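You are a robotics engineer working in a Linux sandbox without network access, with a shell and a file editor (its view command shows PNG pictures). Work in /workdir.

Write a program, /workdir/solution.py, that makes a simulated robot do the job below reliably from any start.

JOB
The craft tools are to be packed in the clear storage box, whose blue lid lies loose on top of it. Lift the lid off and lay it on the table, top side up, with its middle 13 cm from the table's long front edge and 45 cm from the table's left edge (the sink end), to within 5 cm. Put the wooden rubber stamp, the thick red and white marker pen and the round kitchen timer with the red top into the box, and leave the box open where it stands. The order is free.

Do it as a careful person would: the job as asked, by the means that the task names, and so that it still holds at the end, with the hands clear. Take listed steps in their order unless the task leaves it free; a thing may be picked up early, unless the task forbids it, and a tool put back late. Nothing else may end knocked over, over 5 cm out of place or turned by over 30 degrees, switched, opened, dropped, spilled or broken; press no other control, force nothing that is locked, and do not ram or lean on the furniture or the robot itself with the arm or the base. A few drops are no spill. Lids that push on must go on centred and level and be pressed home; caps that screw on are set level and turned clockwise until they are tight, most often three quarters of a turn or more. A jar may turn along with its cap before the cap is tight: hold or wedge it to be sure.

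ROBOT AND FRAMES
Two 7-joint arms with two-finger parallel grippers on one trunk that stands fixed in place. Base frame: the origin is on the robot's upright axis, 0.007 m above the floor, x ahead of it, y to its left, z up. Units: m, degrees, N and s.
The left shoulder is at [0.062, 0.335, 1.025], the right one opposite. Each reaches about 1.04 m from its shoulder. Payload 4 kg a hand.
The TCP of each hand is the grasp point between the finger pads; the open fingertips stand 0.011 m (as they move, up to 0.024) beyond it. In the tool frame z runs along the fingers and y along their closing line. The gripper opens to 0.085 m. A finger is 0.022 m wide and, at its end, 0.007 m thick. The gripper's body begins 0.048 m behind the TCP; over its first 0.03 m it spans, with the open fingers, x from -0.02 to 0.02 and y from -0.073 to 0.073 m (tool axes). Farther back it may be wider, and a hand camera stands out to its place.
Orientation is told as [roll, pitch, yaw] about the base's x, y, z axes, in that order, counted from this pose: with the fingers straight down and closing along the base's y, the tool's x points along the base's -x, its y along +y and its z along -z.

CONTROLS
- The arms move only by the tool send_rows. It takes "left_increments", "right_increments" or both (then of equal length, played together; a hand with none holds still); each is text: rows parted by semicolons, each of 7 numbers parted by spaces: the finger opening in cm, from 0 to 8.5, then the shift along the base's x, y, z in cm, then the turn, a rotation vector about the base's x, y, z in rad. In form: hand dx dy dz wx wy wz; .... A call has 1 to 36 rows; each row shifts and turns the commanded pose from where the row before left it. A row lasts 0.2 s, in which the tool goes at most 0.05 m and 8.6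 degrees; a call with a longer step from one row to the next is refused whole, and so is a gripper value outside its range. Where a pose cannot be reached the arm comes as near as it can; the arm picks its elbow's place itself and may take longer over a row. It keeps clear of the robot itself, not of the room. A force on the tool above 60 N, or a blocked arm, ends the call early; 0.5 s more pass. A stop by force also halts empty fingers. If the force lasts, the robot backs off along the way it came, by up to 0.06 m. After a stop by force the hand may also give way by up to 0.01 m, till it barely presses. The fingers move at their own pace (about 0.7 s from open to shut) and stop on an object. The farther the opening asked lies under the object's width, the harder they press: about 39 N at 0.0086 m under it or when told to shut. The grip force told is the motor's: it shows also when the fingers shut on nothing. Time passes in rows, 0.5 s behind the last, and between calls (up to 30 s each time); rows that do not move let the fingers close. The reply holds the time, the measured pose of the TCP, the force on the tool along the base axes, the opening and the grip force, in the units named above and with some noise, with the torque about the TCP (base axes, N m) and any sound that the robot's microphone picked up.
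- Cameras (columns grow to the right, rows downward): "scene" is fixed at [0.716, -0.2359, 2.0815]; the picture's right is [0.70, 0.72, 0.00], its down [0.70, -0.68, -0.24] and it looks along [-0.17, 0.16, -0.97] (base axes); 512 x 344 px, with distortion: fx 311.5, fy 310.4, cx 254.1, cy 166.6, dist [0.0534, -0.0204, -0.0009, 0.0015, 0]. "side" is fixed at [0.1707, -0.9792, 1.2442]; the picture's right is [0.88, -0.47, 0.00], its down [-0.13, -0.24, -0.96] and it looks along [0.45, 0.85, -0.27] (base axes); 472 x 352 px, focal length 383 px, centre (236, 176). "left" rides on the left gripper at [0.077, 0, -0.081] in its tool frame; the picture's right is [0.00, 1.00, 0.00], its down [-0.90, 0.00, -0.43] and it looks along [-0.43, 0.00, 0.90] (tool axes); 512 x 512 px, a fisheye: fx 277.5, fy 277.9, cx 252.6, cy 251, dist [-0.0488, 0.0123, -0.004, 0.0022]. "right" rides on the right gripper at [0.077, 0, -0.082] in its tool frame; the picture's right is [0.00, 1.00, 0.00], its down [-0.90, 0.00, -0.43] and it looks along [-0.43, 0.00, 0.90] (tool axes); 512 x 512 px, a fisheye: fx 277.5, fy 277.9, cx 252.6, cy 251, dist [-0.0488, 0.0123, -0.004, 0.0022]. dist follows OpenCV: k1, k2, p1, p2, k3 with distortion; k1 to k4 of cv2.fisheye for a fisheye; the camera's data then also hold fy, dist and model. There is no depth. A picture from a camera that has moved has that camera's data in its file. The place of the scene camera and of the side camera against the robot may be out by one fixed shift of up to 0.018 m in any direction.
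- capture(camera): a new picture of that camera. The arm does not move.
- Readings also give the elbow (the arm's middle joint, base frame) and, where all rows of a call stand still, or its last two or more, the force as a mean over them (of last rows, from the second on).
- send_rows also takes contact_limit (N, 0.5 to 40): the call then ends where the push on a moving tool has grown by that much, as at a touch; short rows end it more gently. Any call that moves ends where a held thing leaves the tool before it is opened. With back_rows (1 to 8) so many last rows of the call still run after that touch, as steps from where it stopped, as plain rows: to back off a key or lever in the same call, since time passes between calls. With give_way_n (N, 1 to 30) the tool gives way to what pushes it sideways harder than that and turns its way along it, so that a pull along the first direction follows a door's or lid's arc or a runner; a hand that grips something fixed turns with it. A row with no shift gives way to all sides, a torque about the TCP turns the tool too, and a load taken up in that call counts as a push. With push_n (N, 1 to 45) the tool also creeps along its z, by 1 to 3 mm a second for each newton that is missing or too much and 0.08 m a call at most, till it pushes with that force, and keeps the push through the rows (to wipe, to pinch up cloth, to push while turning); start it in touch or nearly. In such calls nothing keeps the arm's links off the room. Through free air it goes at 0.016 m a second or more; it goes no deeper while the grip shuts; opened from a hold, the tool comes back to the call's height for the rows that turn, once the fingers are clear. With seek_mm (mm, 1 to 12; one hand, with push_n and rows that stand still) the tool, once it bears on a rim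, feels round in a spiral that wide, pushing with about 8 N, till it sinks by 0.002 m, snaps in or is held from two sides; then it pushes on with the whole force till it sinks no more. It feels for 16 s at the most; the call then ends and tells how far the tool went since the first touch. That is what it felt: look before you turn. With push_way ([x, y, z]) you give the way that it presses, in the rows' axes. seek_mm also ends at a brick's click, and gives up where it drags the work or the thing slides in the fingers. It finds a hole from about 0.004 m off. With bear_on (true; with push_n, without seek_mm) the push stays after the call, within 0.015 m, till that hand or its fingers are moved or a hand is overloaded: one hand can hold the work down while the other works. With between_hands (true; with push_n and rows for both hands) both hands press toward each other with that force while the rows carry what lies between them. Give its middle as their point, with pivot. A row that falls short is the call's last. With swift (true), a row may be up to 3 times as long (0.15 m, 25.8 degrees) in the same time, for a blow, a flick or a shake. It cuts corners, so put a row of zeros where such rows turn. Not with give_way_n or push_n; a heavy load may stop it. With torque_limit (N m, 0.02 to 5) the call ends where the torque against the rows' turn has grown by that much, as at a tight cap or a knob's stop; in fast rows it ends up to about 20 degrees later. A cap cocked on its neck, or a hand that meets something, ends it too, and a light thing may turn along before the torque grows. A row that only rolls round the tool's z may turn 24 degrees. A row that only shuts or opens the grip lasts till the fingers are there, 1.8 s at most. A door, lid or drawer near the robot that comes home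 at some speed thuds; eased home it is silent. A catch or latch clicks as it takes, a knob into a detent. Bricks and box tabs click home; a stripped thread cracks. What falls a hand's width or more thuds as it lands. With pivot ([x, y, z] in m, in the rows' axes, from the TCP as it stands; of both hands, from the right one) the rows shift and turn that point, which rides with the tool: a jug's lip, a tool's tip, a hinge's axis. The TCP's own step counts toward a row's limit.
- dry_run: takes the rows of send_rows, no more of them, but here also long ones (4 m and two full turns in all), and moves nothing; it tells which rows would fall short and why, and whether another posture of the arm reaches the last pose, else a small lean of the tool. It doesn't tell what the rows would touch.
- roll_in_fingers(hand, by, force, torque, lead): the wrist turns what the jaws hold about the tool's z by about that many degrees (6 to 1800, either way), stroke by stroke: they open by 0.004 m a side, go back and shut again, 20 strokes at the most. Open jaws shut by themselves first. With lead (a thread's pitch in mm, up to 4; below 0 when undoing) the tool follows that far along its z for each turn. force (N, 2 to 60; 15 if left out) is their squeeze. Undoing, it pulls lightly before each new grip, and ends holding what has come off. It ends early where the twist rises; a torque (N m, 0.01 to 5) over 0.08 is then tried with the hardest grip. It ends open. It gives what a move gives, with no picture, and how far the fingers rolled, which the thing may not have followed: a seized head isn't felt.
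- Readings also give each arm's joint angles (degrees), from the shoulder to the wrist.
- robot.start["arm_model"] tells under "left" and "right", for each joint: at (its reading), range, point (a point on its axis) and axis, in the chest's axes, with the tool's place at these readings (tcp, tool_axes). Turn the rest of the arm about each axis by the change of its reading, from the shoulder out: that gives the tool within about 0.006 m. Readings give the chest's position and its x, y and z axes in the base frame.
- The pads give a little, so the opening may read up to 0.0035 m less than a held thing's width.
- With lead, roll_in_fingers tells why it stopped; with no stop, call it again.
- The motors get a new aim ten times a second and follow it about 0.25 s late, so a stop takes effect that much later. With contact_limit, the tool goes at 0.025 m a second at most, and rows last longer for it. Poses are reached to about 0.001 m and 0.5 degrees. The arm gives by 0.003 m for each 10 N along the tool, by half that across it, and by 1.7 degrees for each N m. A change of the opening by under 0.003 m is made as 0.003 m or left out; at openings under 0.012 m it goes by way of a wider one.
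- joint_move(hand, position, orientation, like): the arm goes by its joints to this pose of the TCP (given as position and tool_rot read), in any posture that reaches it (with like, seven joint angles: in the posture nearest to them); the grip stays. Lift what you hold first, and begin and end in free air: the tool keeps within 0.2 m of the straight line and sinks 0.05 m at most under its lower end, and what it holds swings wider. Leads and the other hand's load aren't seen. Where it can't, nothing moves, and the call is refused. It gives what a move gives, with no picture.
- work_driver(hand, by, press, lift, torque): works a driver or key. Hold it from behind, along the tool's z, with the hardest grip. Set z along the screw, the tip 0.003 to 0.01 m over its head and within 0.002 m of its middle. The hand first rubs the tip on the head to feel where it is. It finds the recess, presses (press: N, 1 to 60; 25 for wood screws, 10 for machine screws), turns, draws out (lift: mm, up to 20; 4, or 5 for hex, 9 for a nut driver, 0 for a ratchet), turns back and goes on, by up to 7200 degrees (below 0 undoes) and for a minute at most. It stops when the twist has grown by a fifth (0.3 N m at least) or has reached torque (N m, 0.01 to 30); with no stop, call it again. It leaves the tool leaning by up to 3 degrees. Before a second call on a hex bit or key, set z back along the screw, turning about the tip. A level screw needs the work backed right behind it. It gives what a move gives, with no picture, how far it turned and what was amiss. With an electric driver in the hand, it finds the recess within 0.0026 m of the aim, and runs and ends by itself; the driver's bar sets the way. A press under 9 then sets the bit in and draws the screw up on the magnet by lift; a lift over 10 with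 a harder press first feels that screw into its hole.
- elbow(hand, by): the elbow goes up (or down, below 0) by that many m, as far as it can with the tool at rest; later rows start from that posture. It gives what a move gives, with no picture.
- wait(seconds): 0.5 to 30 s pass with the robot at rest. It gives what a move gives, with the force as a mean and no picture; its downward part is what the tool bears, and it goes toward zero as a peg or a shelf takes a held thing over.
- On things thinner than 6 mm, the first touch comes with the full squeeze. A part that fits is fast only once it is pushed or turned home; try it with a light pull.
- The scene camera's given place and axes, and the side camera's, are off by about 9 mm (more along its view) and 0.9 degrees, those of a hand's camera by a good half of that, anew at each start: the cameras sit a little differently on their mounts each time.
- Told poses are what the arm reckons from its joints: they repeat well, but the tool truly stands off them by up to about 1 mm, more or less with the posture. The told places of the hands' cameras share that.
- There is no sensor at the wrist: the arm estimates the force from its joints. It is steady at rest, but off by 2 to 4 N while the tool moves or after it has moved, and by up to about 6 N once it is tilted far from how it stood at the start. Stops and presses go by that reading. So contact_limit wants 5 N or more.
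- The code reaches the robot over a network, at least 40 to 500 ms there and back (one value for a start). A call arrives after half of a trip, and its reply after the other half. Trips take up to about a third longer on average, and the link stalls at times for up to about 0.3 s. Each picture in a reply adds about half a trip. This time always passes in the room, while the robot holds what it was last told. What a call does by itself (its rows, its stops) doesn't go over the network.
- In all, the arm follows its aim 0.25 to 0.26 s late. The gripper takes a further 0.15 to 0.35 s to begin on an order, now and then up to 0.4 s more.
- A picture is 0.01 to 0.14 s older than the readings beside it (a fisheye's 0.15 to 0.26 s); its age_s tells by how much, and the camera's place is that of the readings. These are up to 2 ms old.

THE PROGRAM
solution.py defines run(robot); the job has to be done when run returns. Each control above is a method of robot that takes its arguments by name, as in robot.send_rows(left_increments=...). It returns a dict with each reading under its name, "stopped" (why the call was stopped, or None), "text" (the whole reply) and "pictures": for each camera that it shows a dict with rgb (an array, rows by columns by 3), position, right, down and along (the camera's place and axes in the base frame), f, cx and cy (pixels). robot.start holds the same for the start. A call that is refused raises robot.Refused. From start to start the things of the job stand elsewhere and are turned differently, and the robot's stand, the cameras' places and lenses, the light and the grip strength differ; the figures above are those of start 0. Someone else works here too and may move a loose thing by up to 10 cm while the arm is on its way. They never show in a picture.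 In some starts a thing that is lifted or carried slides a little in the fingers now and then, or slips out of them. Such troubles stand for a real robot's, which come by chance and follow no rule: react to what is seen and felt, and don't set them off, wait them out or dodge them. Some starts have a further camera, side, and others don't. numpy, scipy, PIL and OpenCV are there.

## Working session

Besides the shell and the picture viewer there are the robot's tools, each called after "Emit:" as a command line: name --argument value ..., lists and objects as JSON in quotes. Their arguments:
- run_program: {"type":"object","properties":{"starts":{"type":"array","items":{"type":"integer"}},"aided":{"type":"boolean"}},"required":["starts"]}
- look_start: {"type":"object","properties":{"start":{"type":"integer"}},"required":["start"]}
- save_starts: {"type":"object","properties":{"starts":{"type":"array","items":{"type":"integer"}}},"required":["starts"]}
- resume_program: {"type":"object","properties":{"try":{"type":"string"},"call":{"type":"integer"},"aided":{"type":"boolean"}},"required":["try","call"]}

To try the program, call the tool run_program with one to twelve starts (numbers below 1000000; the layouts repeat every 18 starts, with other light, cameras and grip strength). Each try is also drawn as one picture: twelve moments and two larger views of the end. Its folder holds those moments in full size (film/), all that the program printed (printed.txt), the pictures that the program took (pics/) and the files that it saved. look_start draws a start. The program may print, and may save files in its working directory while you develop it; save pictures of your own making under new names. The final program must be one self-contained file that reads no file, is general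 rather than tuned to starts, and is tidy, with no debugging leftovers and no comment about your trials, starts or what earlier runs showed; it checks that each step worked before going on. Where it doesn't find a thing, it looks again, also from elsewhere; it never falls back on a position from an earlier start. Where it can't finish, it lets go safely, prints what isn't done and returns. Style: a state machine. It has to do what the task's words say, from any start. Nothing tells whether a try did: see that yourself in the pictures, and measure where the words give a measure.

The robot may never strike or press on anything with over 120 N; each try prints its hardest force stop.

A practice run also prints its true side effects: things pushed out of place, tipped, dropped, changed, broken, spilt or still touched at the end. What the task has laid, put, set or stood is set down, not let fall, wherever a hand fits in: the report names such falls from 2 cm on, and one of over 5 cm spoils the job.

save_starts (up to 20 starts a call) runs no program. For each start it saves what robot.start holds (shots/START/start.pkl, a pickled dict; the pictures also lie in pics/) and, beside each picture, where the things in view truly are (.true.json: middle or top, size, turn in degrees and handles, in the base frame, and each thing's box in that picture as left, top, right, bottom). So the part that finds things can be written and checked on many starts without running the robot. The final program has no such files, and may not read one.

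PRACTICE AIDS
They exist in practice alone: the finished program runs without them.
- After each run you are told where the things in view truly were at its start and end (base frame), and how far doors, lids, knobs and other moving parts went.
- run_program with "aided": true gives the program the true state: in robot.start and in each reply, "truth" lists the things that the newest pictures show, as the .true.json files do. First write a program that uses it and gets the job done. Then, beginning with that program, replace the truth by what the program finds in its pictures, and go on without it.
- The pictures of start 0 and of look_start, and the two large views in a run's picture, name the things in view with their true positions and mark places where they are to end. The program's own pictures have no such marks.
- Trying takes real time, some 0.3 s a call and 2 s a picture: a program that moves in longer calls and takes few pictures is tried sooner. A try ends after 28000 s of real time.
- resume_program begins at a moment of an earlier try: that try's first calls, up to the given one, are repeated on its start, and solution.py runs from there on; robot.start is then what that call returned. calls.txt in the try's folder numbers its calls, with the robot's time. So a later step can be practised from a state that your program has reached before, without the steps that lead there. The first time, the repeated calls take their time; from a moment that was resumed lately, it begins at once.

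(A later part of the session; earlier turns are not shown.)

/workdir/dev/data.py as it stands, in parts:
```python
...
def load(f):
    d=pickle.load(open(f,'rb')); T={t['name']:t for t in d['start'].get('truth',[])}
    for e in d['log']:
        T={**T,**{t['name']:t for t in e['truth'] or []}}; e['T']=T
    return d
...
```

```bash
cd /workdir && grep -v -E "^   [0-9]+ " runs/018_start22/trace.txt | cut -c1-200; ls runs/018_start22; wc -l src/g_job.py
```

```text
STATE find_lid  
   > spot_lid [ 0.66    0.      1.022  -0.2094] 0.97 0.3s
STATE survey  
   > find_mount [ 0.0031 -0.0029 -0.0056 -0.0037] 0.6s
   > find_mount [-0.0034  0.0005 -0.0094 -0.0075] 0.6s
   > fit_lid [ 0.6305  0.017   1.0135 -0.1413] 0.58 0.4s
   > fit_box [ 0.611   0.0205  0.7715 -0.1426] 0.14 0.5s
   > fit_table [0.4701 0.9335 0.7715 0.0235] 0.37 0.5s
STATE reach_lid  
   > choose_lid_hold [0. 0.] 0.0s
   > fit_lid [ 0.632   0.0095  1.01   -0.1219] 0.60 0.1s
   > fit_lid [ 0.6295  0.0215  1.014  -0.1332] 0.59 0.1s
STATE draw_lid  
STATE grip_lid  
STATE carry_lid  
   > choose_lid_rest [ 0.5906  0.4862  0.772  -0.186 ] 0.0s
STATE leave_lid  
STATE check_lid  
   > fit_lid [ 0.5966  0.4867  0.772  -0.186 ] 0.77 0.1s
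STATE find_tools  []
   > fit_box [ 0.612   0.0198  0.772  -0.1526] 0.16 1.4s
   > candidates ['mar r0 [ 0.58  -0.623  0.772  0.469] 0.59', 'mar r0 [ 0.581 -0.623  0.772  0.469] 0.59', 'mar r0 [ 0.73  -0.528  0.772  1.983] 0.11'] 4.3s
   > candidates ['kit r0 [ 0.719 -0.482  0.772  0.   ] 0.45', 'kit r0 [ 0.719 -0.482  0.772  0.   ] 0.45', 'kit r0 [ 0.837 -0.265  0.772  0.   ] 0.09'] 0.5s
   > candidates ['rub r0 [ 0.683 -0.253  0.772  1.429] 0.49', 'rub r0 [ 0.683 -0.253  0.772  1.429] 0.49', 'rub r0 [ 0.781 -0.727  0.772  0.011] 0.19'] 3.1s
STATE choose_tool  
   > choose_take cost 0.10 room 0.085 [ 0.  0. -1.] 0.1s
STATE reach_tool mar r0 [ 0.58  -0.623  0.772  0.469] 0.59 
STATE grip_tool mar r0 [ 0.582 -0.62   0.772  0.469] 0.51 
STATE carry_tool mar r0 [ 0.582 -0.62   0.772  0.469] 0.51 
   put room 0.048 cost 0.09
STATE set_tool_down mar r0 [0.612 0.02  0.812 1.167] 0.51 
STATE find_tools  ['mar r0 [0.611 0.019 0.812 1.158] 0.58']
   > fit_box [ 0.612   0.0198  0.772  -0.1501] 0.16 1.2s
   > candidates ['kit r0 [ 0.719 -0.483  0.772  0.   ] 0.46', 'kit r0 [ 0.719 -0.483  0.772  0.   ] 0.46', 'kit r0 [ 0.837 -0.266  0.772  0.   ] 0.09'] 0.5s
   > candidates ['rub r0 [ 0.683 -0.253  0.772  1.429] 0.53', 'rub r0 [ 0.683 -0.254  0.772  1.418] 0.52', 'rub r0 [ 0.781 -0.728  0.772  0.011] 0.19'] 3.1s
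STATE choose_tool mar r0 [0.612 0.02  0.812 1.167] 0.51 
   > choose_take cost 0.01 room 0.135 [ 0.  0. -1.] 0.5s
STATE reach_tool kit r0 [ 0.719 -0.483  0.772  0.   ] 0.46 
STATE grip_tool kit r0 [ 0.722 -0.481  0.772  0.   ] 0.64 
STATE carry_tool kit r0 [ 0.722 -0.481  0.772  0.   ] 0.64 
   put room 0.013 cost 1.25
STATE set_tool_down kit r0 [ 0.64  -0.065  0.812  2.443] 0.64 
STATE find_tools  ['mar r0 [0.611 0.019 0.812 1.158] 0.58', 'kit r0 [ 0.639 -0.066  0.812  0.   ] 0.48']
   > fit_box [ 0.6115  0.0198  0.772  -0.1451] 0.14 1.5s
   > candidates ['rub r0 [ 0.683 -0.254  0.772  1.429] 0.50', 'rub r0 [ 0.683 -0.254  0.772  1.429] 0.50', 'rub r0 [ 0.825 -0.502  0.772  0.12 ] 0.19'] 3.1s
STATE choose_tool kit r0 [ 0.64  -0.065  0.812  2.443] 0.64 
   > choose_take cost 0.30 room 0.048 [-0.22  0.26 -0.94] 0.2s
STATE reach_tool rub r0 [ 0.683 -0.254  0.772  1.429] 0.50 
STATE grip_tool rub r0 [ 0.684 -0.251  0.772  1.451] 0.56 
STATE carry_tool rub r0 [ 0.684 -0.251  0.772  1.451] 0.56 
   put room 0.028 cost 0.54
STATE set_tool_down rub r0 [0.583 0.105 0.812 1.102] 0.56 
STATE find_tools  ['mar r0 [0.611 0.019 0.812 1.158] 0.58', 'kit r0 [ 0.639 -0.066  0.812  0.   ] 0.48', 'rub r0 [0.583 0.104 0.812 1.102] 0.47']
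   > fit_box [ 0.6115  0.0198  0.772  -0.1451] 0.15 1.4s
STATE check_lid  
   > fit_lid [ 0.5961  0.4867  0.772  -0.186 ] 0.77 0.1s
calls.txt
film
film.png
log.pkl
pics
printed.txt
solution.py
trace.txt
391 src/g_job.py
```

View /workdir/runs/018_start22/film.png

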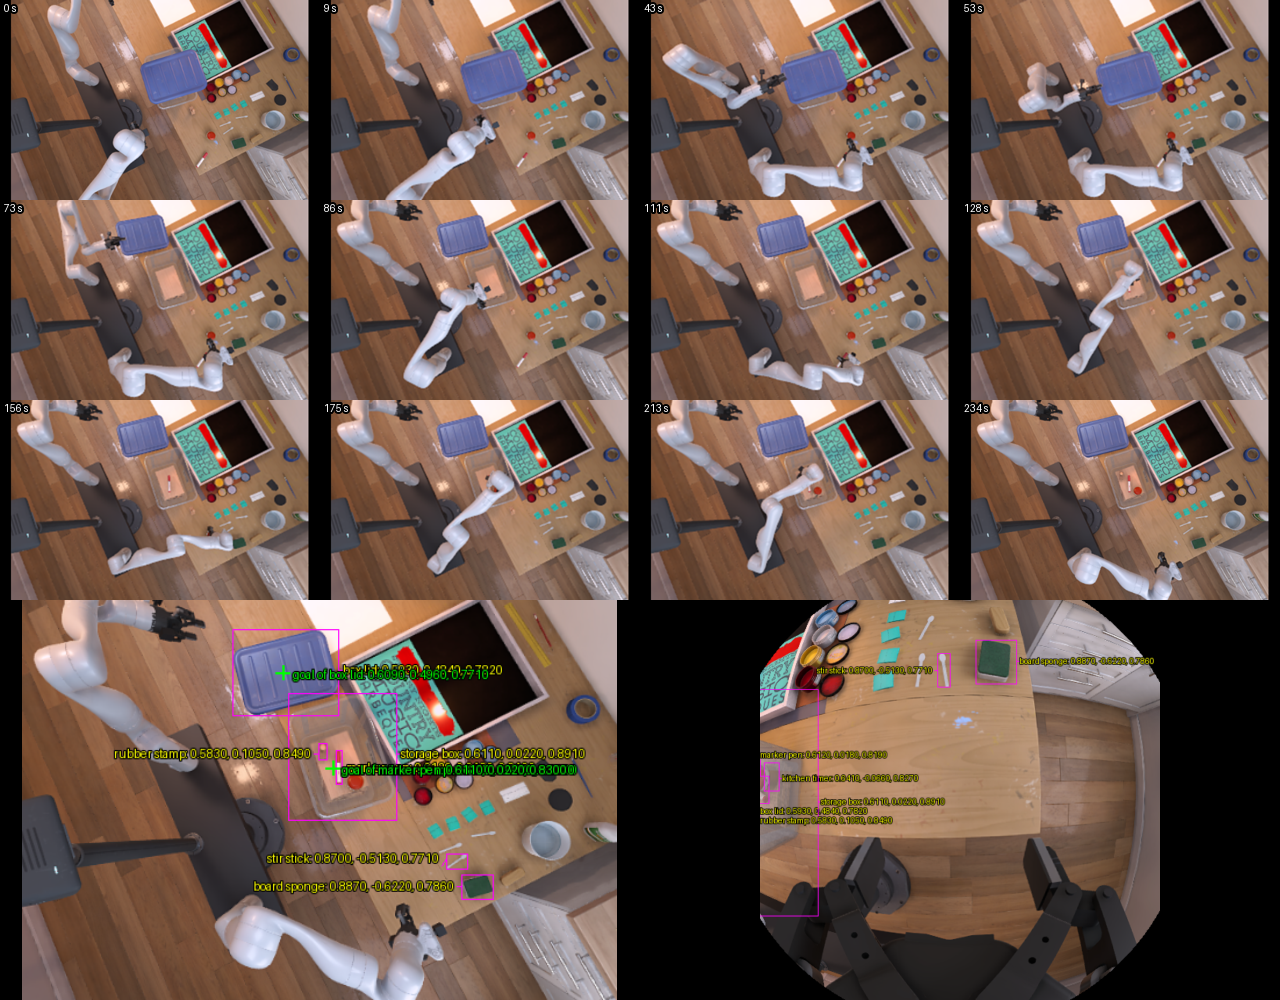

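Emit:
run_program --starts '[15,24,28,30,123,6,7,8,9,10]' --aided true

```text
start 15: the program ran to its end; ended at 394 s after 181 calls; force stops 0; side effects: timer is still touched; timer/top is still touched; picture: runs/019_start15/film.png
truly, at the start (base frame, m): box lid middle [0.441, 0.1, 1.038], turned 4.0 degrees; kitchen timer middle [0.61, -0.399, 0.801], turned -110.0 degrees; storage box middle [0.461, 0.101, 0.905], turned -86.0 degrees; rubber stamp middle [0.605, -0.165, 0.823], turned 78.0 degrees; marker pen middle [0.413, -0.371, 0.793], turned -91.0 degrees; plywood blank middle [0.454, 0.093, 0.818], turned -83.0 degrees; plywood blank middle [0.457, 0.101, 0.806], turned -86.0 degrees; plywood blank middle [0.461, 0.109, 0.794], turned -89.0 degrees
truly, at the end (base frame, m): box lid middle [0.411, 0.532, 0.796], turned -22.0 degrees; kitchen timer middle [0.483, -0.012, 1.058], turned -124.0 degrees; storage box middle [0.461, 0.101, 0.905], turned -86.0 degrees; rubber stamp middle [0.605, -0.165, 0.823], turned 78.0 degrees; marker pen middle [0.464, 0.098, 0.833], turned 69.0 degrees; dial middle [0.48, -0.015, 1.088], turned to 0.1 degrees (shut 0.0, open 355.0); plywood blank middle [0.454, 0.093, 0.818], turned -83.0 degrees; plywood blank middle [0.457, 0.101, 0.806], turned -86.0 degrees; plywood blank middle [0.461, 0.109, 0.794], turned -89.0 degrees; red paste jar middle [0.74, -0.097, 0.808], turned 10.0 degrees; red paste lid middle [0.716, -0.178, 0.793], turned -85.0 degrees; yellow paste jar middle [0.813, -0.085, 0.808], turned 10.0 degrees
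truly, parts that move: dial turns from 0 (shut) to 355 (open) degrees: 0 at the start, 0 to 0.1 on the way, 0.1 at the end
Setback in survey: the left hand fell short of its goal
Setback in survey: the left hand fell short of its goal
Setback in survey: the table's edges could not be made out
Setback in carry_tool: stopped in row 6 (right hand): the held thing left the tool; the commanded pose is now the measured one
Setback in find_tools: the right hand fell short of its goal
Setback in find_tools: the right hand fell short of its goal
Setback in find_tools: the right hand fell short of its goal
Setback in find_tools: the right hand fell short of its goal
Setback in find_tools: the right hand fell short of its goal
Setback in find_tools: the right hand fell short of its goal
Setback in find_tools: the right hand fell short of its goal
Setback in find_tools: the right hand fell short of its goal
Setback in find_tools: the right hand fell short of its goal
Setback in find_tools: the right hand fell short of its goal
Setback in find_tools: the right hand fell short of its goal
Setback in carry_tool: the right hand fell short of its goal
Setback in recover: the right hand fell short of its goal
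Setback in recover: the right hand fell short of its goal
Setback in recover: the right hand fell short of its goal
Setback in recover: the right hand fell short of its goal
Setback in recover: the right hand fell short of its goal
Setback in recover: the right hand fell short of its goal
Not done: the kitchen timer was not seen in the box; the rubber stamp was not seen in the box.

start 24: the program ran to its end; ended at 405 s after 135 calls; force stops 0; side effects: stick was pushed out of place; stick was pushed out of place; squeegee was pushed out of place; picture: runs/019_start24/film.png
truly, at the start (base frame, m): box lid middle [0.618, -0.053, 1.031], turned 174.0 degrees; kitchen timer middle [0.664, -0.611, 0.795], turned -91.0 degrees; storage box middle [0.598, -0.051, 0.898], turned 84.0 degrees; rubber stamp middle [0.544, -0.33, 0.816], turned 155.0 degrees; marker pen middle [0.537, -0.541, 0.787], turned -172.0 degrees
truly, at the end (base frame, m): box lid middle [0.641, 0.41, 0.789], turned 164.0 degrees; wooden table leaf top [0.647, 0.018, 0.778], turned -94.0 degrees; kitchen timer middle [0.919, -0.527, 0.809], turned -33.0 degrees; storage box middle [0.598, -0.051, 0.898], turned 84.0 degrees; rubber stamp middle [0.568, 0.045, 0.856], turned -124.0 degrees; marker pen middle [0.598, -0.039, 0.826], turned -112.0 degrees; small squeegee middle [0.811, -0.49, 0.78], turned 90.0 degrees; board sponge middle [0.823, -0.748, 0.794]; stir stick middle [0.828, -0.709, 0.779], turned -9.0 degrees; dial middle [0.902, -0.552, 0.809], turned to 0.4 degrees (shut 0.0, open 355.0)
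truly, parts that move: dial turns from 0 (shut) to 355 (open) degrees: 0 at the start, 0 to 0.4 on the way, 0.4 at the end
Setback in carry_tool: stopped in row 6 (right hand): the held thing left the tool; the commanded pose is now the measured one
Setback in carry_tool: stopped in row 16 (right hand): the held thing left the tool; the commanded pose is now the measured one
Setback in carry_tool: stopped in row 11 (right hand): the held thing left the tool; the commanded pose is now the measured one
The job is done.

start 28: the program ran to its end; ended at 273 s after 96 calls; force stops 0; side effects: none; picture: runs/019_start28/film.png
truly, at the start (base frame, m): box lid middle [0.578, 0.078, 1.037], turned 11.0 degrees; kitchen timer middle [0.692, -0.19, 0.801], turned 9.0 degrees; storage box middle [0.598, 0.081, 0.904], turned -79.0 degrees; rubber stamp middle [0.719, -0.423, 0.822], turned 179.0 degrees; marker pen middle [0.724, -0.337, 0.792], turned 156.0 degrees
truly, at the end (base frame, m): box lid middle [0.551, 0.487, 0.795], turned -11.0 degrees; wooden table leaf top [0.601, 0.082, 0.783], turned -87.0 degrees; kitchen timer middle [0.633, 0.005, 0.84], turned -171.0 degrees; storage box middle [0.598, 0.081, 0.904], turned -79.0 degrees; rubber stamp middle [0.817, -0.444, 0.805], turned -45.0 degrees; marker pen middle [0.598, 0.081, 0.832], turned -125.0 degrees; small squeegee middle [0.843, -0.401, 0.786], turned 105.0 degrees; stir stick middle [0.847, -0.488, 0.784], turned -3.0 degrees; stir stick middle [0.845, -0.543, 0.784], turned 10.0 degrees
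truly, parts that move: dial turns from 0 (shut) to 355 (open) degrees: 0 at the start, 0 to 0 on the way, 0 at the end
Setback in carry_tool: stopped in row 7 (right hand): the held thing left the tool; the commanded pose is now the measured one
The job is done.

start 30: the program ran to its end; ended at 284 s after 120 calls; force stops 0; side effects: none; picture: runs/019_start30/film.png
truly, at the start (base frame, m): box lid middle [0.606, 0.105, 1.023], turned 175.0 degrees; kitchen timer middle [0.667, -0.453, 0.787], turned 94.0 degrees; storage box middle [0.586, 0.107, 0.89], turned 85.0 degrees; rubber stamp middle [0.72, -0.21, 0.808], turned 11.0 degrees; marker pen middle [0.742, -0.374, 0.778], turned -91.0 degrees
truly, at the end (base frame, m): box lid middle [0.534, 0.531, 0.781], turned 163.0 degrees; wooden table leaf top [0.586, 0.15, 0.769], turned -86.0 degrees; kitchen timer middle [0.619, 0.023, 0.827], turned -131.0 degrees; storage box middle [0.586, 0.107, 0.89], turned 85.0 degrees; rubber stamp middle [0.553, 0.187, 0.848], turned 31.0 degrees; marker pen middle [0.588, 0.107, 0.817], turned 70.0 degrees; small squeegee middle [0.817, -0.331, 0.772], turned 98.0 degrees; stir stick middle [0.841, -0.47, 0.77], turned 11.0 degrees; stir stick middle [0.843, -0.415, 0.77], turned -2.0 degrees
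truly, parts that move: dial turns from 0 (shut) to 355 (open) degrees: 0 at the start, 0 to 0 on the way, 0 at the end
Setback in carry_tool: stopped in row 16 (right hand): the held thing left the tool; the commanded pose is now the measured one
The job is done.

start 123: the program ran to its end; ended at 807 s after 376 calls; force stops 0; side effects: none; picture: runs/019_start123/film.png
truly, at the start (base frame, m): box lid middle [0.441, 0.1, 1.042], turned 4.0 degrees; kitchen timer middle [0.61, -0.399, 0.806], turned -110.0 degrees; storage box middle [0.461, 0.101, 0.909], turned -86.0 degrees; rubber stamp middle [0.605, -0.165, 0.827], turned 78.0 degrees; marker pen middle [0.413, -0.371, 0.797], turned -91.0 degrees; plywood blank middle [0.454, 0.093, 0.822], turned -83.0 degrees; plywood blank middle [0.457, 0.101, 0.81], turned -86.0 degrees; plywood blank middle [0.461, 0.109, 0.798], turned -89.0 degrees
truly, at the end (base frame, m): box lid middle [0.441, 0.1, 1.042], turned 4.0 degrees; wooden table leaf top [0.464, 0.154, 0.788], turned -85.0 degrees; kitchen timer middle [0.61, -0.399, 0.806], turned -110.0 degrees; storage box middle [0.461, 0.101, 0.909], turned -86.0 degrees; rubber stamp middle [0.605, -0.165, 0.827], turned 78.0 degrees; marker pen middle [0.413, -0.371, 0.797], turned -91.0 degrees
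truly, parts that move: dial turns from 0 (shut) to 355 (open) degrees: 0 at the start, 0 to 0 on the way, 0 at the end
Setback in survey: the left hand fell short of its goal
Setback in survey: the left hand fell short of its goal
Setback in survey: the left hand fell short of its goal
Setback in survey: the left hand fell short of its goal
Setback in survey: the left hand fell short of its goal
Setback in survey: the left hand fell short of its goal
Setback in survey: the left hand fell short of its goal
Setback in survey: the left hand fell short of its goal
Setback in survey: the left hand fell short of its goal
Setback in survey: the left hand fell short of its goal
Setback in survey: the left hand fell short of its goal
Setback in survey: the left hand fell short of its goal
Setback in survey: the left hand fell short of its goal
Setback in survey: the left hand fell short of its goal
Setback in survey: the left hand fell short of its goal
Setback in survey: the left hand fell short of its goal
Setback in survey: the left hand fell short of its goal
Setback in survey: the left hand fell short of its goal
Setback in survey: the left hand fell short of its goal
Setback in survey: the left hand fell short of its goal
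Setback in survey: the left hand fell short of its goal
Not done: the lid does not lie at its place; the marker pen was not seen in the box; the kitchen timer was not seen in the box; the rubber stamp was not seen in the box.

start 6: the program ran to its end; ended at 321 s after 139 calls; force stops 0; side effects: none; picture: runs/019_start6/film.png
truly, at the start (base frame, m): box lid middle [0.618, -0.053, 1.041], turned 174.0 degrees; kitchen timer middle [0.664, -0.611, 0.805], turned -91.0 degrees; storage box middle [0.598, -0.051, 0.909], turned 84.0 degrees; rubber stamp middle [0.544, -0.329, 0.827], turned 155.0 degrees; marker pen middle [0.537, -0.54, 0.797], turned -172.0 degrees
truly, at the end (base frame, m): box lid middle [0.668, 0.396, 0.8], turned 159.0 degrees; wooden table leaf top [0.647, 0.018, 0.788], turned -94.0 degrees; kitchen timer middle [0.627, -0.134, 0.845], turned 69.0 degrees; storage box middle [0.598, -0.051, 0.909], turned 84.0 degrees; rubber stamp middle [0.568, 0.029, 0.867], turned -124.0 degrees; marker pen middle [0.595, -0.053, 0.837], turned -112.0 degrees; stir stick middle [0.817, -0.63, 0.789], turned 3.0 degrees; stir stick middle [0.826, -0.576, 0.789], turned -10.0 degrees; board sponge middle [0.824, -0.741, 0.804]; small squeegee middle [0.812, -0.49, 0.79], turned 90.0 degrees
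truly, parts that move: dial turns from 0 (shut) to 355 (open) degrees: 0 at the start, 0 to 0 on the way, 0 at the end
Setback in carry_lid: the left hand fell short of its goal
The job is done.

start 7: the program ran to its end; ended at 378 s after 119 calls; force stops 0; side effects: stamp on the floor; jar white/cap was pushed out of place; picture: runs/019_start7/film.png
truly, at the start (base frame, m): box lid middle [0.627, 0.022, 1.024], turned 1.0 degrees; kitchen timer middle [0.728, -0.337, 0.788], turned 90.0 degrees; storage box middle [0.647, 0.023, 0.892], turned -89.0 degrees; rubber stamp middle [0.552, -0.519, 0.81], turned 89.0 degrees; marker pen middle [0.64, -0.44, 0.78], turned 6.0 degrees
truly, at the end (base frame, m): box lid middle [0.582, 0.471, 0.783], turned -11.0 degrees; wooden table leaf top [0.626, 0.092, 0.771], turned -89.0 degrees; kitchen timer middle [1.113, -0.255, 0.793], turned -150.0 degrees; storage box middle [0.647, 0.023, 0.892], turned -89.0 degrees; rubber stamp middle [0.201, -1.175, 0.006], turned 3.0 degrees; marker pen middle [0.649, 0.026, 0.82], turned 66.0 degrees; stir stick middle [0.852, -0.539, 0.772], turned 8.0 degrees; board sponge middle [0.869, -0.649, 0.787]; stir stick middle [0.856, -0.484, 0.772], turned -5.0 degrees; small squeegee middle [0.834, -0.399, 0.773], turned 95.0 degrees; small squeegee middle [0.909, -0.403, 0.773], turned 83.0 degrees
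truly, parts that move: dial turns from 0 (shut) to 355 (open) degrees: 0 at the start, 0 to 0.2 on the way, 0.2 at the end
Setback in carry_tool: stopped in row 5 (right hand): the held thing left the tool; the commanded pose is now the measured one
Setback in carry_tool: stopped in row 15 (right hand): the held thing left the tool; the commanded pose is now the measured one
Setback in carry_tool: stopped in row 14 (right hand): the held thing left the tool; the commanded pose is now the measured one
Setback in choose_tool: the hand cannot get at the rubber stamp
The job is done.

start 8: the program ran to its end; ended at 270 s after 103 calls; force stops 0; side effects: none; picture: runs/019_start8/film.png
truly, at the start (base frame, m): box lid middle [0.576, -0.054, 1.028], turned 167.0 degrees; kitchen timer middle [0.56, -0.437, 0.792], turned 158.0 degrees; storage box middle [0.556, -0.05, 0.895], turned 77.0 degrees; rubber stamp middle [0.458, -0.577, 0.813], turned 135.0 degrees; marker pen middle [0.45, -0.354, 0.784], turned -99.0 degrees; plywood blank middle [0.566, -0.044, 0.808], turned 80.0 degrees; plywood blank middle [0.56, -0.051, 0.796], turned 77.0 degrees; plywood blank middle [0.555, -0.057, 0.784], turned 74.0 degrees
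truly, at the end (base frame, m): box lid middle [0.565, 0.395, 0.786], turned 159.0 degrees; wooden table leaf top [0.575, 0.024, 0.775], turned -94.0 degrees; kitchen timer middle [0.576, -0.136, 0.832], turned -61.0 degrees; storage box middle [0.556, -0.05, 0.895], turned 77.0 degrees; rubber stamp middle [0.533, 0.035, 0.853], turned 95.0 degrees; marker pen middle [0.557, -0.05, 0.823], turned 60.0 degrees; stir stick middle [0.742, -0.625, 0.776], turned 3.0 degrees; stir stick middle [0.751, -0.571, 0.776], turned -10.0 degrees; board sponge middle [0.749, -0.736, 0.791]; small squeegee middle [0.738, -0.484, 0.777], turned 90.0 degrees; small squeegee middle [0.812, -0.495, 0.777], turned 78.0 degrees
truly, parts that move: dial turns from 0 (shut) to 355 (open) degrees: 0 at the start, 0 to 0 on the way, 0 at the end
The job is done.

start 9: the program ran to its end; ended at 243 s after 98 calls; force stops 0; side effects: none; picture: runs/019_start9/film.png
truly, at the start (base frame, m): box lid middle [0.605, 0.057, 1.029], turned 5.0 degrees; kitchen timer middle [0.663, -0.211, 0.793], turned 107.0 degrees; storage box middle [0.625, 0.059, 0.896], turned -85.0 degrees; rubber stamp middle [0.764, -0.267, 0.814], turned 145.0 degrees; marker pen middle [0.758, -0.578, 0.784], turned 92.0 degrees
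truly, at the end (base frame, m): box lid middle [0.526, 0.5, 0.787], turned -10.0 degrees; wooden table leaf top [0.599, 0.126, 0.775], turned -85.0 degrees; kitchen timer middle [0.581, 0.093, 0.833], turned 143.0 degrees; storage box middle [0.625, 0.059, 0.896], turned -85.0 degrees; rubber stamp middle [0.593, -0.026, 0.854], turned 125.0 degrees; marker pen middle [0.644, 0.058, 0.824], turned -108.0 degrees; stir stick middle [0.873, -0.485, 0.776], turned 12.0 degrees; small squeegee middle [0.844, -0.347, 0.778], turned 99.0 degrees; stir stick middle [0.872, -0.43, 0.776], turned -1.0 degrees; board sponge middle [0.898, -0.593, 0.792]
truly, parts that move: dial turns from 0 (shut) to 355 (open) degrees: 0 at the start, 0 to 0 on the way, 0 at the end
The job is done.

start 10: the program ran to its end; ended at 241 s after 99 calls; force stops 0; side effects: none; picture: runs/019_start10/film.png
truly, at the start (base frame, m): box lid middle [0.578, 0.078, 1.029], turned 11.0 degrees; kitchen timer middle [0.692, -0.19, 0.793], turned 9.0 degrees; storage box middle [0.598, 0.081, 0.896], turned -79.0 degrees; rubber stamp middle [0.719, -0.423, 0.814], turned 179.0 degrees; marker pen middle [0.724, -0.337, 0.784], turned 156.0 degrees
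truly, at the end (base frame, m): box lid middle [0.541, 0.488, 0.787], turned -12.0 degrees; wooden table leaf top [0.601, 0.082, 0.775], turned -87.0 degrees; kitchen timer middle [0.629, 0.011, 0.833], turned -171.0 degrees; storage box middle [0.598, 0.081, 0.896], turned -79.0 degrees; rubber stamp middle [0.542, 0.156, 0.854], turned -141.0 degrees; marker pen middle [0.595, 0.083, 0.824], turned -125.0 degrees; small squeegee middle [0.823, -0.404, 0.778], turned 97.0 degrees; stir stick middle [0.847, -0.488, 0.776], turned -3.0 degrees; stir stick middle [0.845, -0.543, 0.776], turned 10.0 degrees
truly, parts that move: dial turns from 0 (shut) to 355 (open) degrees: 0 at the start, 0 to 0 on the way, 0 at the end
The job is done.
```

```bash
cd /workdir && sed -n 1,34p runs/019_start123/trace.txt | cut -c1-150; echo ------; grep -n -A48 "STATE carry_tool" runs/019_start15/trace.txt | sed -n 1,36p | cut -c1-190; echo -----; grep -A60 "STATE carry_lid" runs/019_start6/trace.txt | sed -n 1,22p | cut -c1-170
```

```text
STATE find_lid  
   1 capture scene #0
   > spot_lid [0.42  0.1   1.022 0.   ] 0.86 0.4s
STATE survey  
   2 r 12.7 [0.2095, -0.1496, 1.2282] F [2.4, 0.6, -0.9] 0.0853 0.0 [0.441, 0.1, 1.042] 4.0 0  
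   3 capture right #1
   4 r 16.6 [0.3986, -0.3802, 1.138] F [-0.1, -0.4, -0.1] 0.0853 0.0 [0.441, 0.1, 1.042] 4.0 0  
   5 capture right #2
   > find_mount [ 0.0026  0.0025 -0.0026  0.005 ] 0.6s
   6 l 26.8 [0.2085, 0.3202, 1.2283] F [1.3, -1.4, 0.2] 0.0853 0.0 [0.441, 0.1, 1.042] 4.0 0  
   7 capture left #3
   8 l 30.8 [0.4199, 0.5191, 1.1778] F [0.0, -2.8, -0.2] 0.0853 0.1 [0.441, 0.1, 1.042] 4.0 0  
   9 capture left #4
   10 l 34.8 [0.2779, 0.8001, 1.1776] F [0.1, -0.4, -0.7] 0.0853 0.0 [0.441, 0.1, 1.042] 4.0 0  
   11 capture left #5
   12 l 39.9 [0.1837, 0.1332, 1.225] F [0.4, -0.7, 0.0] 0.0853 0.2 [0.441, 0.1, 1.042] 4.0 0  
SETBACK
STATE recover  
   13 l 41.2 [0.1841, 0.1337, 1.2254] F [0.4, -0.8, -0.1] 0.0853 0.1 [0.441, 0.1, 1.042] 4.0 0  
   14 l 42.4 [0.184, 0.1336, 1.2254] F [0.5, -0.8, 0.0] 0.0853 0.1 [0.441, 0.1, 1.042] 4.0 0  
   15 r 47.4 [0.3794, -0.36, 1.2456] F [0.6, 0.9, -0.3] 0.0853 0.1 [0.441, 0.1, 1.042] 4.0 0  
   16 l 49.9 [0.3795, 0.3603, 1.2457] F [1.0, -1.8, -1.3] 0.0853 0.0 [0.441, 0.1, 1.042] 4.0 0  
STATE find_lid  
   17 capture scene #6
   18 capture left #7
   19 capture right #8
   > spot_lid [0.42  0.1   1.022 0.   ] 0.91 0.4s
   > spot_lid [0.46  0.1   1.022 0.   ] 0.86 0.2s
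   > spot_lid [ 0.46  -0.06   1.022  0.   ] 0.44 0.2s
STATE survey  
   20 r 57.2 [0.2093, -0.1502, 1.2279] F [1.0, -0.7, -0.6] 0.0853 0.0 [0.441, 0.1, 1.042] 4.0 0  
   21 capture right #9
   22 r 61.1 [0.3989, -0.3794, 1.1385] F [1.2, 0.2, -1.1] 0.0853 0.1 [0.441, 0.1, 1.042] 4.0 0  
   23 capture right #10
------
155:STATE carry_tool mar r0 [ 0.414 -0.373  0.784  4.695] 0.63 
156-   100 r 238.8 [0.4625, 0.0995, 1.121] F [-0.4, -1.3, -0.4] 0.0164 26.0 [0.464, 0.098, 1.105] 69.0 5  
157-   101 r 241.2 [0.4624, 0.0992, 0.8738] F [0.5, -1.0, -0.9] 0.0164 25.8 [0.463, 0.096, 0.858] 69.0 0  
158-   put room 0.050 cost 0.07
159-STATE set_tool_down mar r0 [0.462 0.1   0.824 7.487] 0.63 
160-   102 r 243.7 [0.4626, 0.1001, 0.8492] F [-0.1, -1.7, 0.3] 0.0164 25.4 [0.463, 0.098, 0.833] 69.0 0 stopped in row 9 (right hand): the force on the tool changed by as much as was asked;
161-   103 r 245.1 [0.4625, 0.1002, 0.8493] F [-0.4, -1.3, -0.1] 0.0355 0.1 [0.464, 0.098, 0.833] 69.0 0  
162-   104 r 247.0 [0.4615, 0.1001, 0.9346] F [-1.4, -0.9, 0.1] 0.0355 0.0 [0.464, 0.098, 0.833] 69.0 0  
163-   105 capture right #40
164-   106 r 249.2 [0.4628, 0.0997, 1.1213] F [0.8, -0.8, -0.1] 0.0355 0.0 [0.464, 0.098, 0.833] 69.0 0  
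165-   107 r 251.0 [0.4625, 0.0997, 1.1211] F [0.1, 0.2, -0.6] 0.085 0.2 [0.464, 0.098, 0.833] 69.0 0  
166-STATE find_tools  ['mar r0 [0.463 0.101 0.824 1.209] 0.61']
167-   108 r 254.6 [0.34, 0.0002, 1.2001] F [0.7, -1.1, 0.4] 0.085 0.0 [0.464, 0.098, 0.833] 69.0 0  
168-   109 capture right #41
169-   110 r 256.9 [0.401, -0.2206, 1.1308] F [0.7, -1.9, -0.1] 0.085 0.1 [0.464, 0.098, 0.833] 69.0 0  
170-   111 capture right #42
171-   112 r 260.4 [0.4191, -0.46, 1.1005] F [1.5, -0.5, 0.1] 0.085 0.1 [0.464, 0.098, 0.833] 69.0 0  
172-   113 capture right #43
173-   > fit_box [0.4612 0.1005 0.7845 0.07  ] 0.25 2.2s
174-   > candidates ['kit r0 [ 0.612 -0.398  0.784  0.   ] 0.45', 'kit r0 [ 0.612 -0.398  0.784  0.   ] 0.45', 'kit r0 [ 0.316 -0.19   0.784  0.   ] 0.11'] 0.7s
175-   > candidates ['rub r0 [ 0.609 -0.163  0.784  1.353] 0.40', 'rub r0 [ 0.608 -0.163  0.784  1.353] 0.40', 'rub r0 [ 0.609 -0.163  0.784  1.353] 0.40'] 6.1s
176-STATE choose_tool mar r0 [0.462 0.1   0.824 7.487] 0.63 
177-   > choose_take cost 0.01 room 0.135 [ 0.  0. -1.] 0.8s
178-STATE reach_tool kit r0 [ 0.612 -0.398  0.784  0.   ] 0.45 
179-   114 r 268.7 [0.6129, -0.3975, 1.1217] F [0.1, -0.8, -0.1] 0.085 0.1 [0.61, -0.399, 0.801] -110.0 0  
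180-   115 capture right #44
181-   116 r 270.9 [0.6113, -0.3985, 0.8933] F [0.0, 0.5, 0.5] 0.085 0.0 [0.61, -0.399, 0.801] -110.0 0  
182-   117 capture right #45
183-STATE grip_tool kit r0 [ 0.61  -0.398  0.784  0.   ] 0.56 
184-   118 r 272.5 [0.6103, -0.3981, 0.8937] F [0.6, -0.1, 0.1] 0.085 0.0 [0.61, -0.399, 0.801] -110.0 0  
185-   119 r 277.5 [0.6104, -0.398, 0.808] F [-0.7, -0.6, 0.4] 0.085 0.0 [0.61, -0.399, 0.801] -110.0 0  
186-   120 r 279.6 [0.6102, -0.3983, 0.8081] F [-0.1, -0.4, 0.3] 0.0612 26.1 [0.61, -0.399, 0.801] -110.0 0  
187:STATE carry_tool kit r0 [ 0.61  -0.398  0.784  0.   ] 0.56 
188-   121 r 281.3 [0.6104, -0.3982, 0.9591] F [0.8, -0.6, 0.1] 0.0484 1.2 [0.609, -0.417, 0.801] -111.0 0 stopped in row 6 (right hand): the held thing left the tool; the commanded pose is 
189-SETBACK
190-   put room 0.023 cost 1.84
-----
STATE carry_lid  
   > choose_lid_rest [ 0.647   0.4065  0.7795 -0.2866] 0.1s
   26 l 65.0 [0.4223, -0.0456, 1.1684] F [0.1, 0.4, -8.2] 0.0244 35.1 [0.602, -0.045, 1.097] 176.0 21  
SETBACK
STATE recover  
   27 l 67.3 [0.4187, -0.0465, 1.0878] F [0.8, 1.1, -7.4] 0.0233 38.3 [0.612, -0.058, 1.06] 172.0 8  
   28 l 70.5 [0.4187, -0.047, 1.0406] F [-2.0, 1.3, -1.6] 0.0233 37.4 [0.615, -0.059, 1.041] 172.0 0  
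   29 l 72.7 [0.4187, -0.047, 1.0406] F [-0.6, 0.9, -6.2] 0.0603 0.1 [0.615, -0.059, 1.041] 172.0 0  
   30 l 76.1 [0.3521, -0.0244, 1.1368] F [-0.2, 1.2, -5.3] 0.0599 0.0 [0.615, -0.059, 1.041] 172.0 0  
   31 l 77.2 [0.3529, -0.0239, 1.2023] F [-1.3, 0.2, -6.3] 0.0599 0.1 [0.615, -0.059, 1.041] 172.0 0  
   32 l 78.8 [0.3528, -0.024, 1.2024] F [-1.4, 0.2, -6.4] 0.0851 0.0 [0.615, -0.059, 1.041] 172.0 0  
   33 r 81.0 [0.3783, -0.3599, 1.2461] F [-1.6, 0.0, 1.1] 0.0851 0.1 [0.615, -0.059, 1.041] 172.0 0  
   34 l 89.8 [0.379, 0.3607, 1.2457] F [-0.9, -0.7, -1.2] 0.0851 0.1 [0.615, -0.059, 1.041] 172.0 0  
STATE find_lid  
   35 capture scene #9
   36 capture left #10
   37 capture right #11
   > spot_lid [ 0.62   -0.08    1.0215 -0.2094] 0.99 0.4s
   > spot_lid [ 0.58   -0.26    0.7795  1.4661] 0.61 0.3s
   > spot_lid [ 0.62   -0.06    1.0215  0.    ] 0.74 0.3s
STATE survey  
   38 r 92.6 [0.4086, -0.3296, 1.227] F [-1.6, 0.2, 0.6] 0.0851 0.1 [0.615, -0.059, 1.041] 172.0 0  
```

```bash
cd /workdir && tail -32 runs/019_start15/trace.txt | sed -n 1,20p | cut -c1-170; python - <<'E'
import pickle
for s in ('15','123'):
    d=pickle.load(open('runs/019_start%s/log.pkl'%s,'rb'))
    for e in d['log'][:60 if s=='15' else 8]:
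        c=e['camera']
        if c!='scene' and (s=='123' or c=='right'): print(s,e['n'],e['tag'],c,e['read'][c+'_position'],e['read'][c+'_joint angles'],e['read'][c+'_elbow'])
E
```

```text
STATE reach_tool kit r0 [ 0.612 -0.417  0.784  0.   ] 0.43 
   167 r 370.4 [0.612, -0.4165, 1.1217] F [-0.2, -0.5, 0.4] 0.085 0.0 [0.609, -0.418, 0.801] -111.0 0  
   168 capture right #49
   169 r 372.7 [0.6116, -0.4165, 0.894] F [-0.1, -0.7, 0.4] 0.085 0.1 [0.609, -0.418, 0.801] -111.0 0  
   170 capture right #50
STATE grip_tool kit r0 [ 0.61  -0.417  0.784  0.   ] 0.57 
   171 r 375.1 [0.6101, -0.417, 0.8931] F [-0.1, -1.1, -0.2] 0.085 0.0 [0.609, -0.418, 0.801] -111.0 0  
   172 r 380.1 [0.6101, -0.4169, 0.8096] F [-0.3, 0.3, 0.6] 0.085 0.0 [0.609, -0.418, 0.801] -111.0 0  
   173 r 382.2 [0.6098, -0.4168, 0.8098] F [-0.5, 0.5, 0.7] 0.0612 25.5 [0.609, -0.418, 0.801] -111.0 0  
STATE carry_tool kit r0 [ 0.61  -0.417  0.784  0.   ] 0.57 
   174 r 388.1 [0.4876, -0.0378, 1.1218] F [-0.2, -0.7, -1.8] 0.0612 25.5 [0.488, -0.037, 1.108] -123.0 6  
   175 r 389.3 [0.4865, -0.0384, 1.0615] F [0.0, -0.7, -2.0] 0.0612 25.7 [0.487, -0.038, 1.048] -122.0 6  
SETBACK
   put room 0.023 cost 1.83
STATE recover  
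   176 r 390.1 [0.482, -0.0173, 1.0679] F [0.7, -1.4, -1.9] 0.0612 25.6 [0.483, -0.017, 1.054] -124.0 7  
SETBACK
STATE recover  
   177 r 390.9 [0.482, -0.0165, 1.0698] F [-0.1, -1.3, -1.4] 0.0612 25.7 [0.483, -0.016, 1.056] -124.0 7  
SETBACK
15 3 survey right [0.2291, -0.1698, 1.2278] [67.1, -18.1, -2.1, 91.4, 20.0, 98.3, -64.7] [0.0141, -0.4529, 1.4251]
15 5 survey right [0.4188, -0.4004, 1.1381] [75.3, -29.5, 54.1, 102.6, 32.0, 74.8, -23.5] [0.0159, -0.5279, 1.3929]
15 19 find_lid right [0.3789, -0.3599, 1.2462] [-7.6, -12.8, 0.6, 84.7, -2.8, 86.4, 7.9] [-0.0329, -0.3231, 1.4348]
15 21 survey right [0.229, -0.17, 1.228] [68.4, -18.3, -1.6, 91.5, 20.4, 98.4, -65.3] [0.0159, -0.4551, 1.4239]
15 23 survey right [0.4187, -0.401, 1.1381] [75.3, -29.3, 54.2, 102.6, 32.1, 74.9, -23.4] [0.0168, -0.5269, 1.3939]
15 37 find_lid right [0.3788, -0.3601, 1.2459] [-7.8, -13.0, 0.4, 84.9, -2.8, 86.2, 7.7] [-0.035, -0.3222, 1.4349]
15 39 survey right [0.2288, -0.1697, 1.2276] [67.8, -18.4, -1.7, 91.5, 20.0, 98.1, -65.2] [0.015, -0.455, 1.4241]
15 41 survey right [0.4189, -0.4005, 1.1379] [75.4, -29.4, 54.2, 102.6, 32.2, 74.9, -23.5] [0.017, -0.5279, 1.394]
15 56 find_lid right [0.4285, -0.3994, 1.2664] [-15.1, -4.6, 0.3, 74.4, -5.5, 88.7, 14.6] [0.0261, -0.3261, 1.4439]
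15 58 survey right [0.2784, -0.2098, 1.2484] [48.1, -18.6, -0.5, 87.7, 16.4, 96.0, -44.8] [-0.026, -0.4339, 1.4239]
15 60 survey right [0.4698, -0.4405, 1.1579] [55.5, -5.4, 71.2, 91.8, -1.2, 68.8, 16.7] [0.0488, -0.3629, 1.4441]
15 88 find_tools right [0.4262, 0.0074, 1.2] [70.8, 15.5, 26.0, 65.2, 9.0, 85.3, -46.1] [0.1039, -0.223, 1.429]
15 90 find_tools right [0.4875, -0.2128, 1.1302] [51.8, 2.0, 33.2, 93.4, 6.4, 64.0, -20.7] [0.0762, -0.319, 1.445]
15 92 find_tools right [0.5061, -0.4529, 1.1004] [27.8, 7.6, 56.2, 95.5, -18.6, 61.7, 33.6] [0.1171, -0.309, 1.4412]
15 94 reach_tool right [0.4873, -0.3682, 1.122] [38.9, 25.7, 72.6, 75.1, -24.2, 96.2, -62.5] [0.2133, -0.2201, 1.4009]
15 96 reach_tool right [0.4166, -0.3736, 0.8952] [40.0, 29.4, 66.4, 117.3, -33.6, 54.9, -47.4] [0.2278, -0.201, 1.388]
15 105 set_tool_down right [0.4615, 0.1001, 0.9346] [59.6, 44.4, 27.6, 64.0, -19.8, 76.0, 34.7] [0.2151, -0.077, 1.3231]
15 109 find_tools right [0.34, 0.0002, 1.2001] [102.4, 8.8, 48.5, 75.3, 11.0, 85.7, -54.5] [0.0531, -0.2609, 1.44]
15 111 find_tools right [0.401, -0.2206, 1.1308] [99.2, -20.1, 50.7, 104.1, 32.9, 75.3, -52.8] [0.0901, -0.467, 1.4219]
15 113 find_tools right [0.4191, -0.46, 1.1005] [85.5, -45.6, 55.4, 106.2, 48.3, 82.4, -31.7] [0.0449, -0.627, 1.3231]
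15 115 reach_tool right [0.6129, -0.3975, 1.1217] [149.5, -48.9, 101.5, 42.5, 53.0, 112.6, -25.0] [0.336, -0.4779, 1.3062]
15 117 reach_tool right [0.6113, -0.3985, 0.8933] [138.9, -61.2, 104.7, 77.3, 58.5, 83.7, -40.9] [0.3441, -0.5612, 1.233]
15 162 find_tools right [0.3536, -0.0131, 1.2062] [175.8, -17.2, 93.8, 77.0, 39.1, 94.1, -76.7] [0.1789, -0.3261, 1.429]
15 164 find_tools right [0.3997, -0.2195, 1.1306] [125.3, -35.6, 52.6, 104.2, 48.8, 91.5, -72.9] [0.2059, -0.5219, 1.3701]
15 166 find_tools right [0.4205, -0.4595, 1.1004] [97.9, -56.9, 46.9, 106.2, 58.4, 98.0, -43.4] [0.1162, -0.676, 1.2579]
15 168 reach_tool right [0.612, -0.4165, 1.1217] [147.7, -51.0, 95.7, 41.7, 58.2, 114.9, -24.6] [0.3399, -0.4922, 1.295]
15 170 reach_tool right [0.6116, -0.4165, 0.894] [137.1, -62.2, 103.2, 76.9, 60.0, 84.7, -39.3] [0.3389, -0.5721, 1.227]
123 3 survey right [0.2095, -0.1496, 1.2282] [74.0, -16.4, -3.1, 90.4, 21.0, 100.1, -72.3] [0.032, -0.446, 1.428]
123 5 survey right [0.3986, -0.3802, 1.138] [79.3, -33.3, 47.9, 105.1, 36.2, 79.4, -33.2] [0.025, -0.5542, 1.379]
123 7 survey left [0.2085, 0.3202, 1.2283] [15.2, -35.5, -0.1, 97.5, 5.8, 96.5, -13.6] [-0.1738, 0.399, 1.367]
123 9 survey left [0.4199, 0.5191, 1.1778] [36.0, -5.8, 67.7, 88.4, -6.3, 75.5, 33.2] [0.0359, 0.3591, 1.4439]
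123 11 survey left [0.2779, 0.8001, 1.1776] [-46.8, 31.5, 65.6, 57.6, -52.8, 108.4, 93.2] [0.2069, 0.5, 1.38]
123 18 find_lid left [0.3795, 0.3603, 1.2457] [-8.5, -12.6, 0.6, 84.5, -3.6, 86.6, 8.6] [-0.0319, 0.3221, 1.4349]
```

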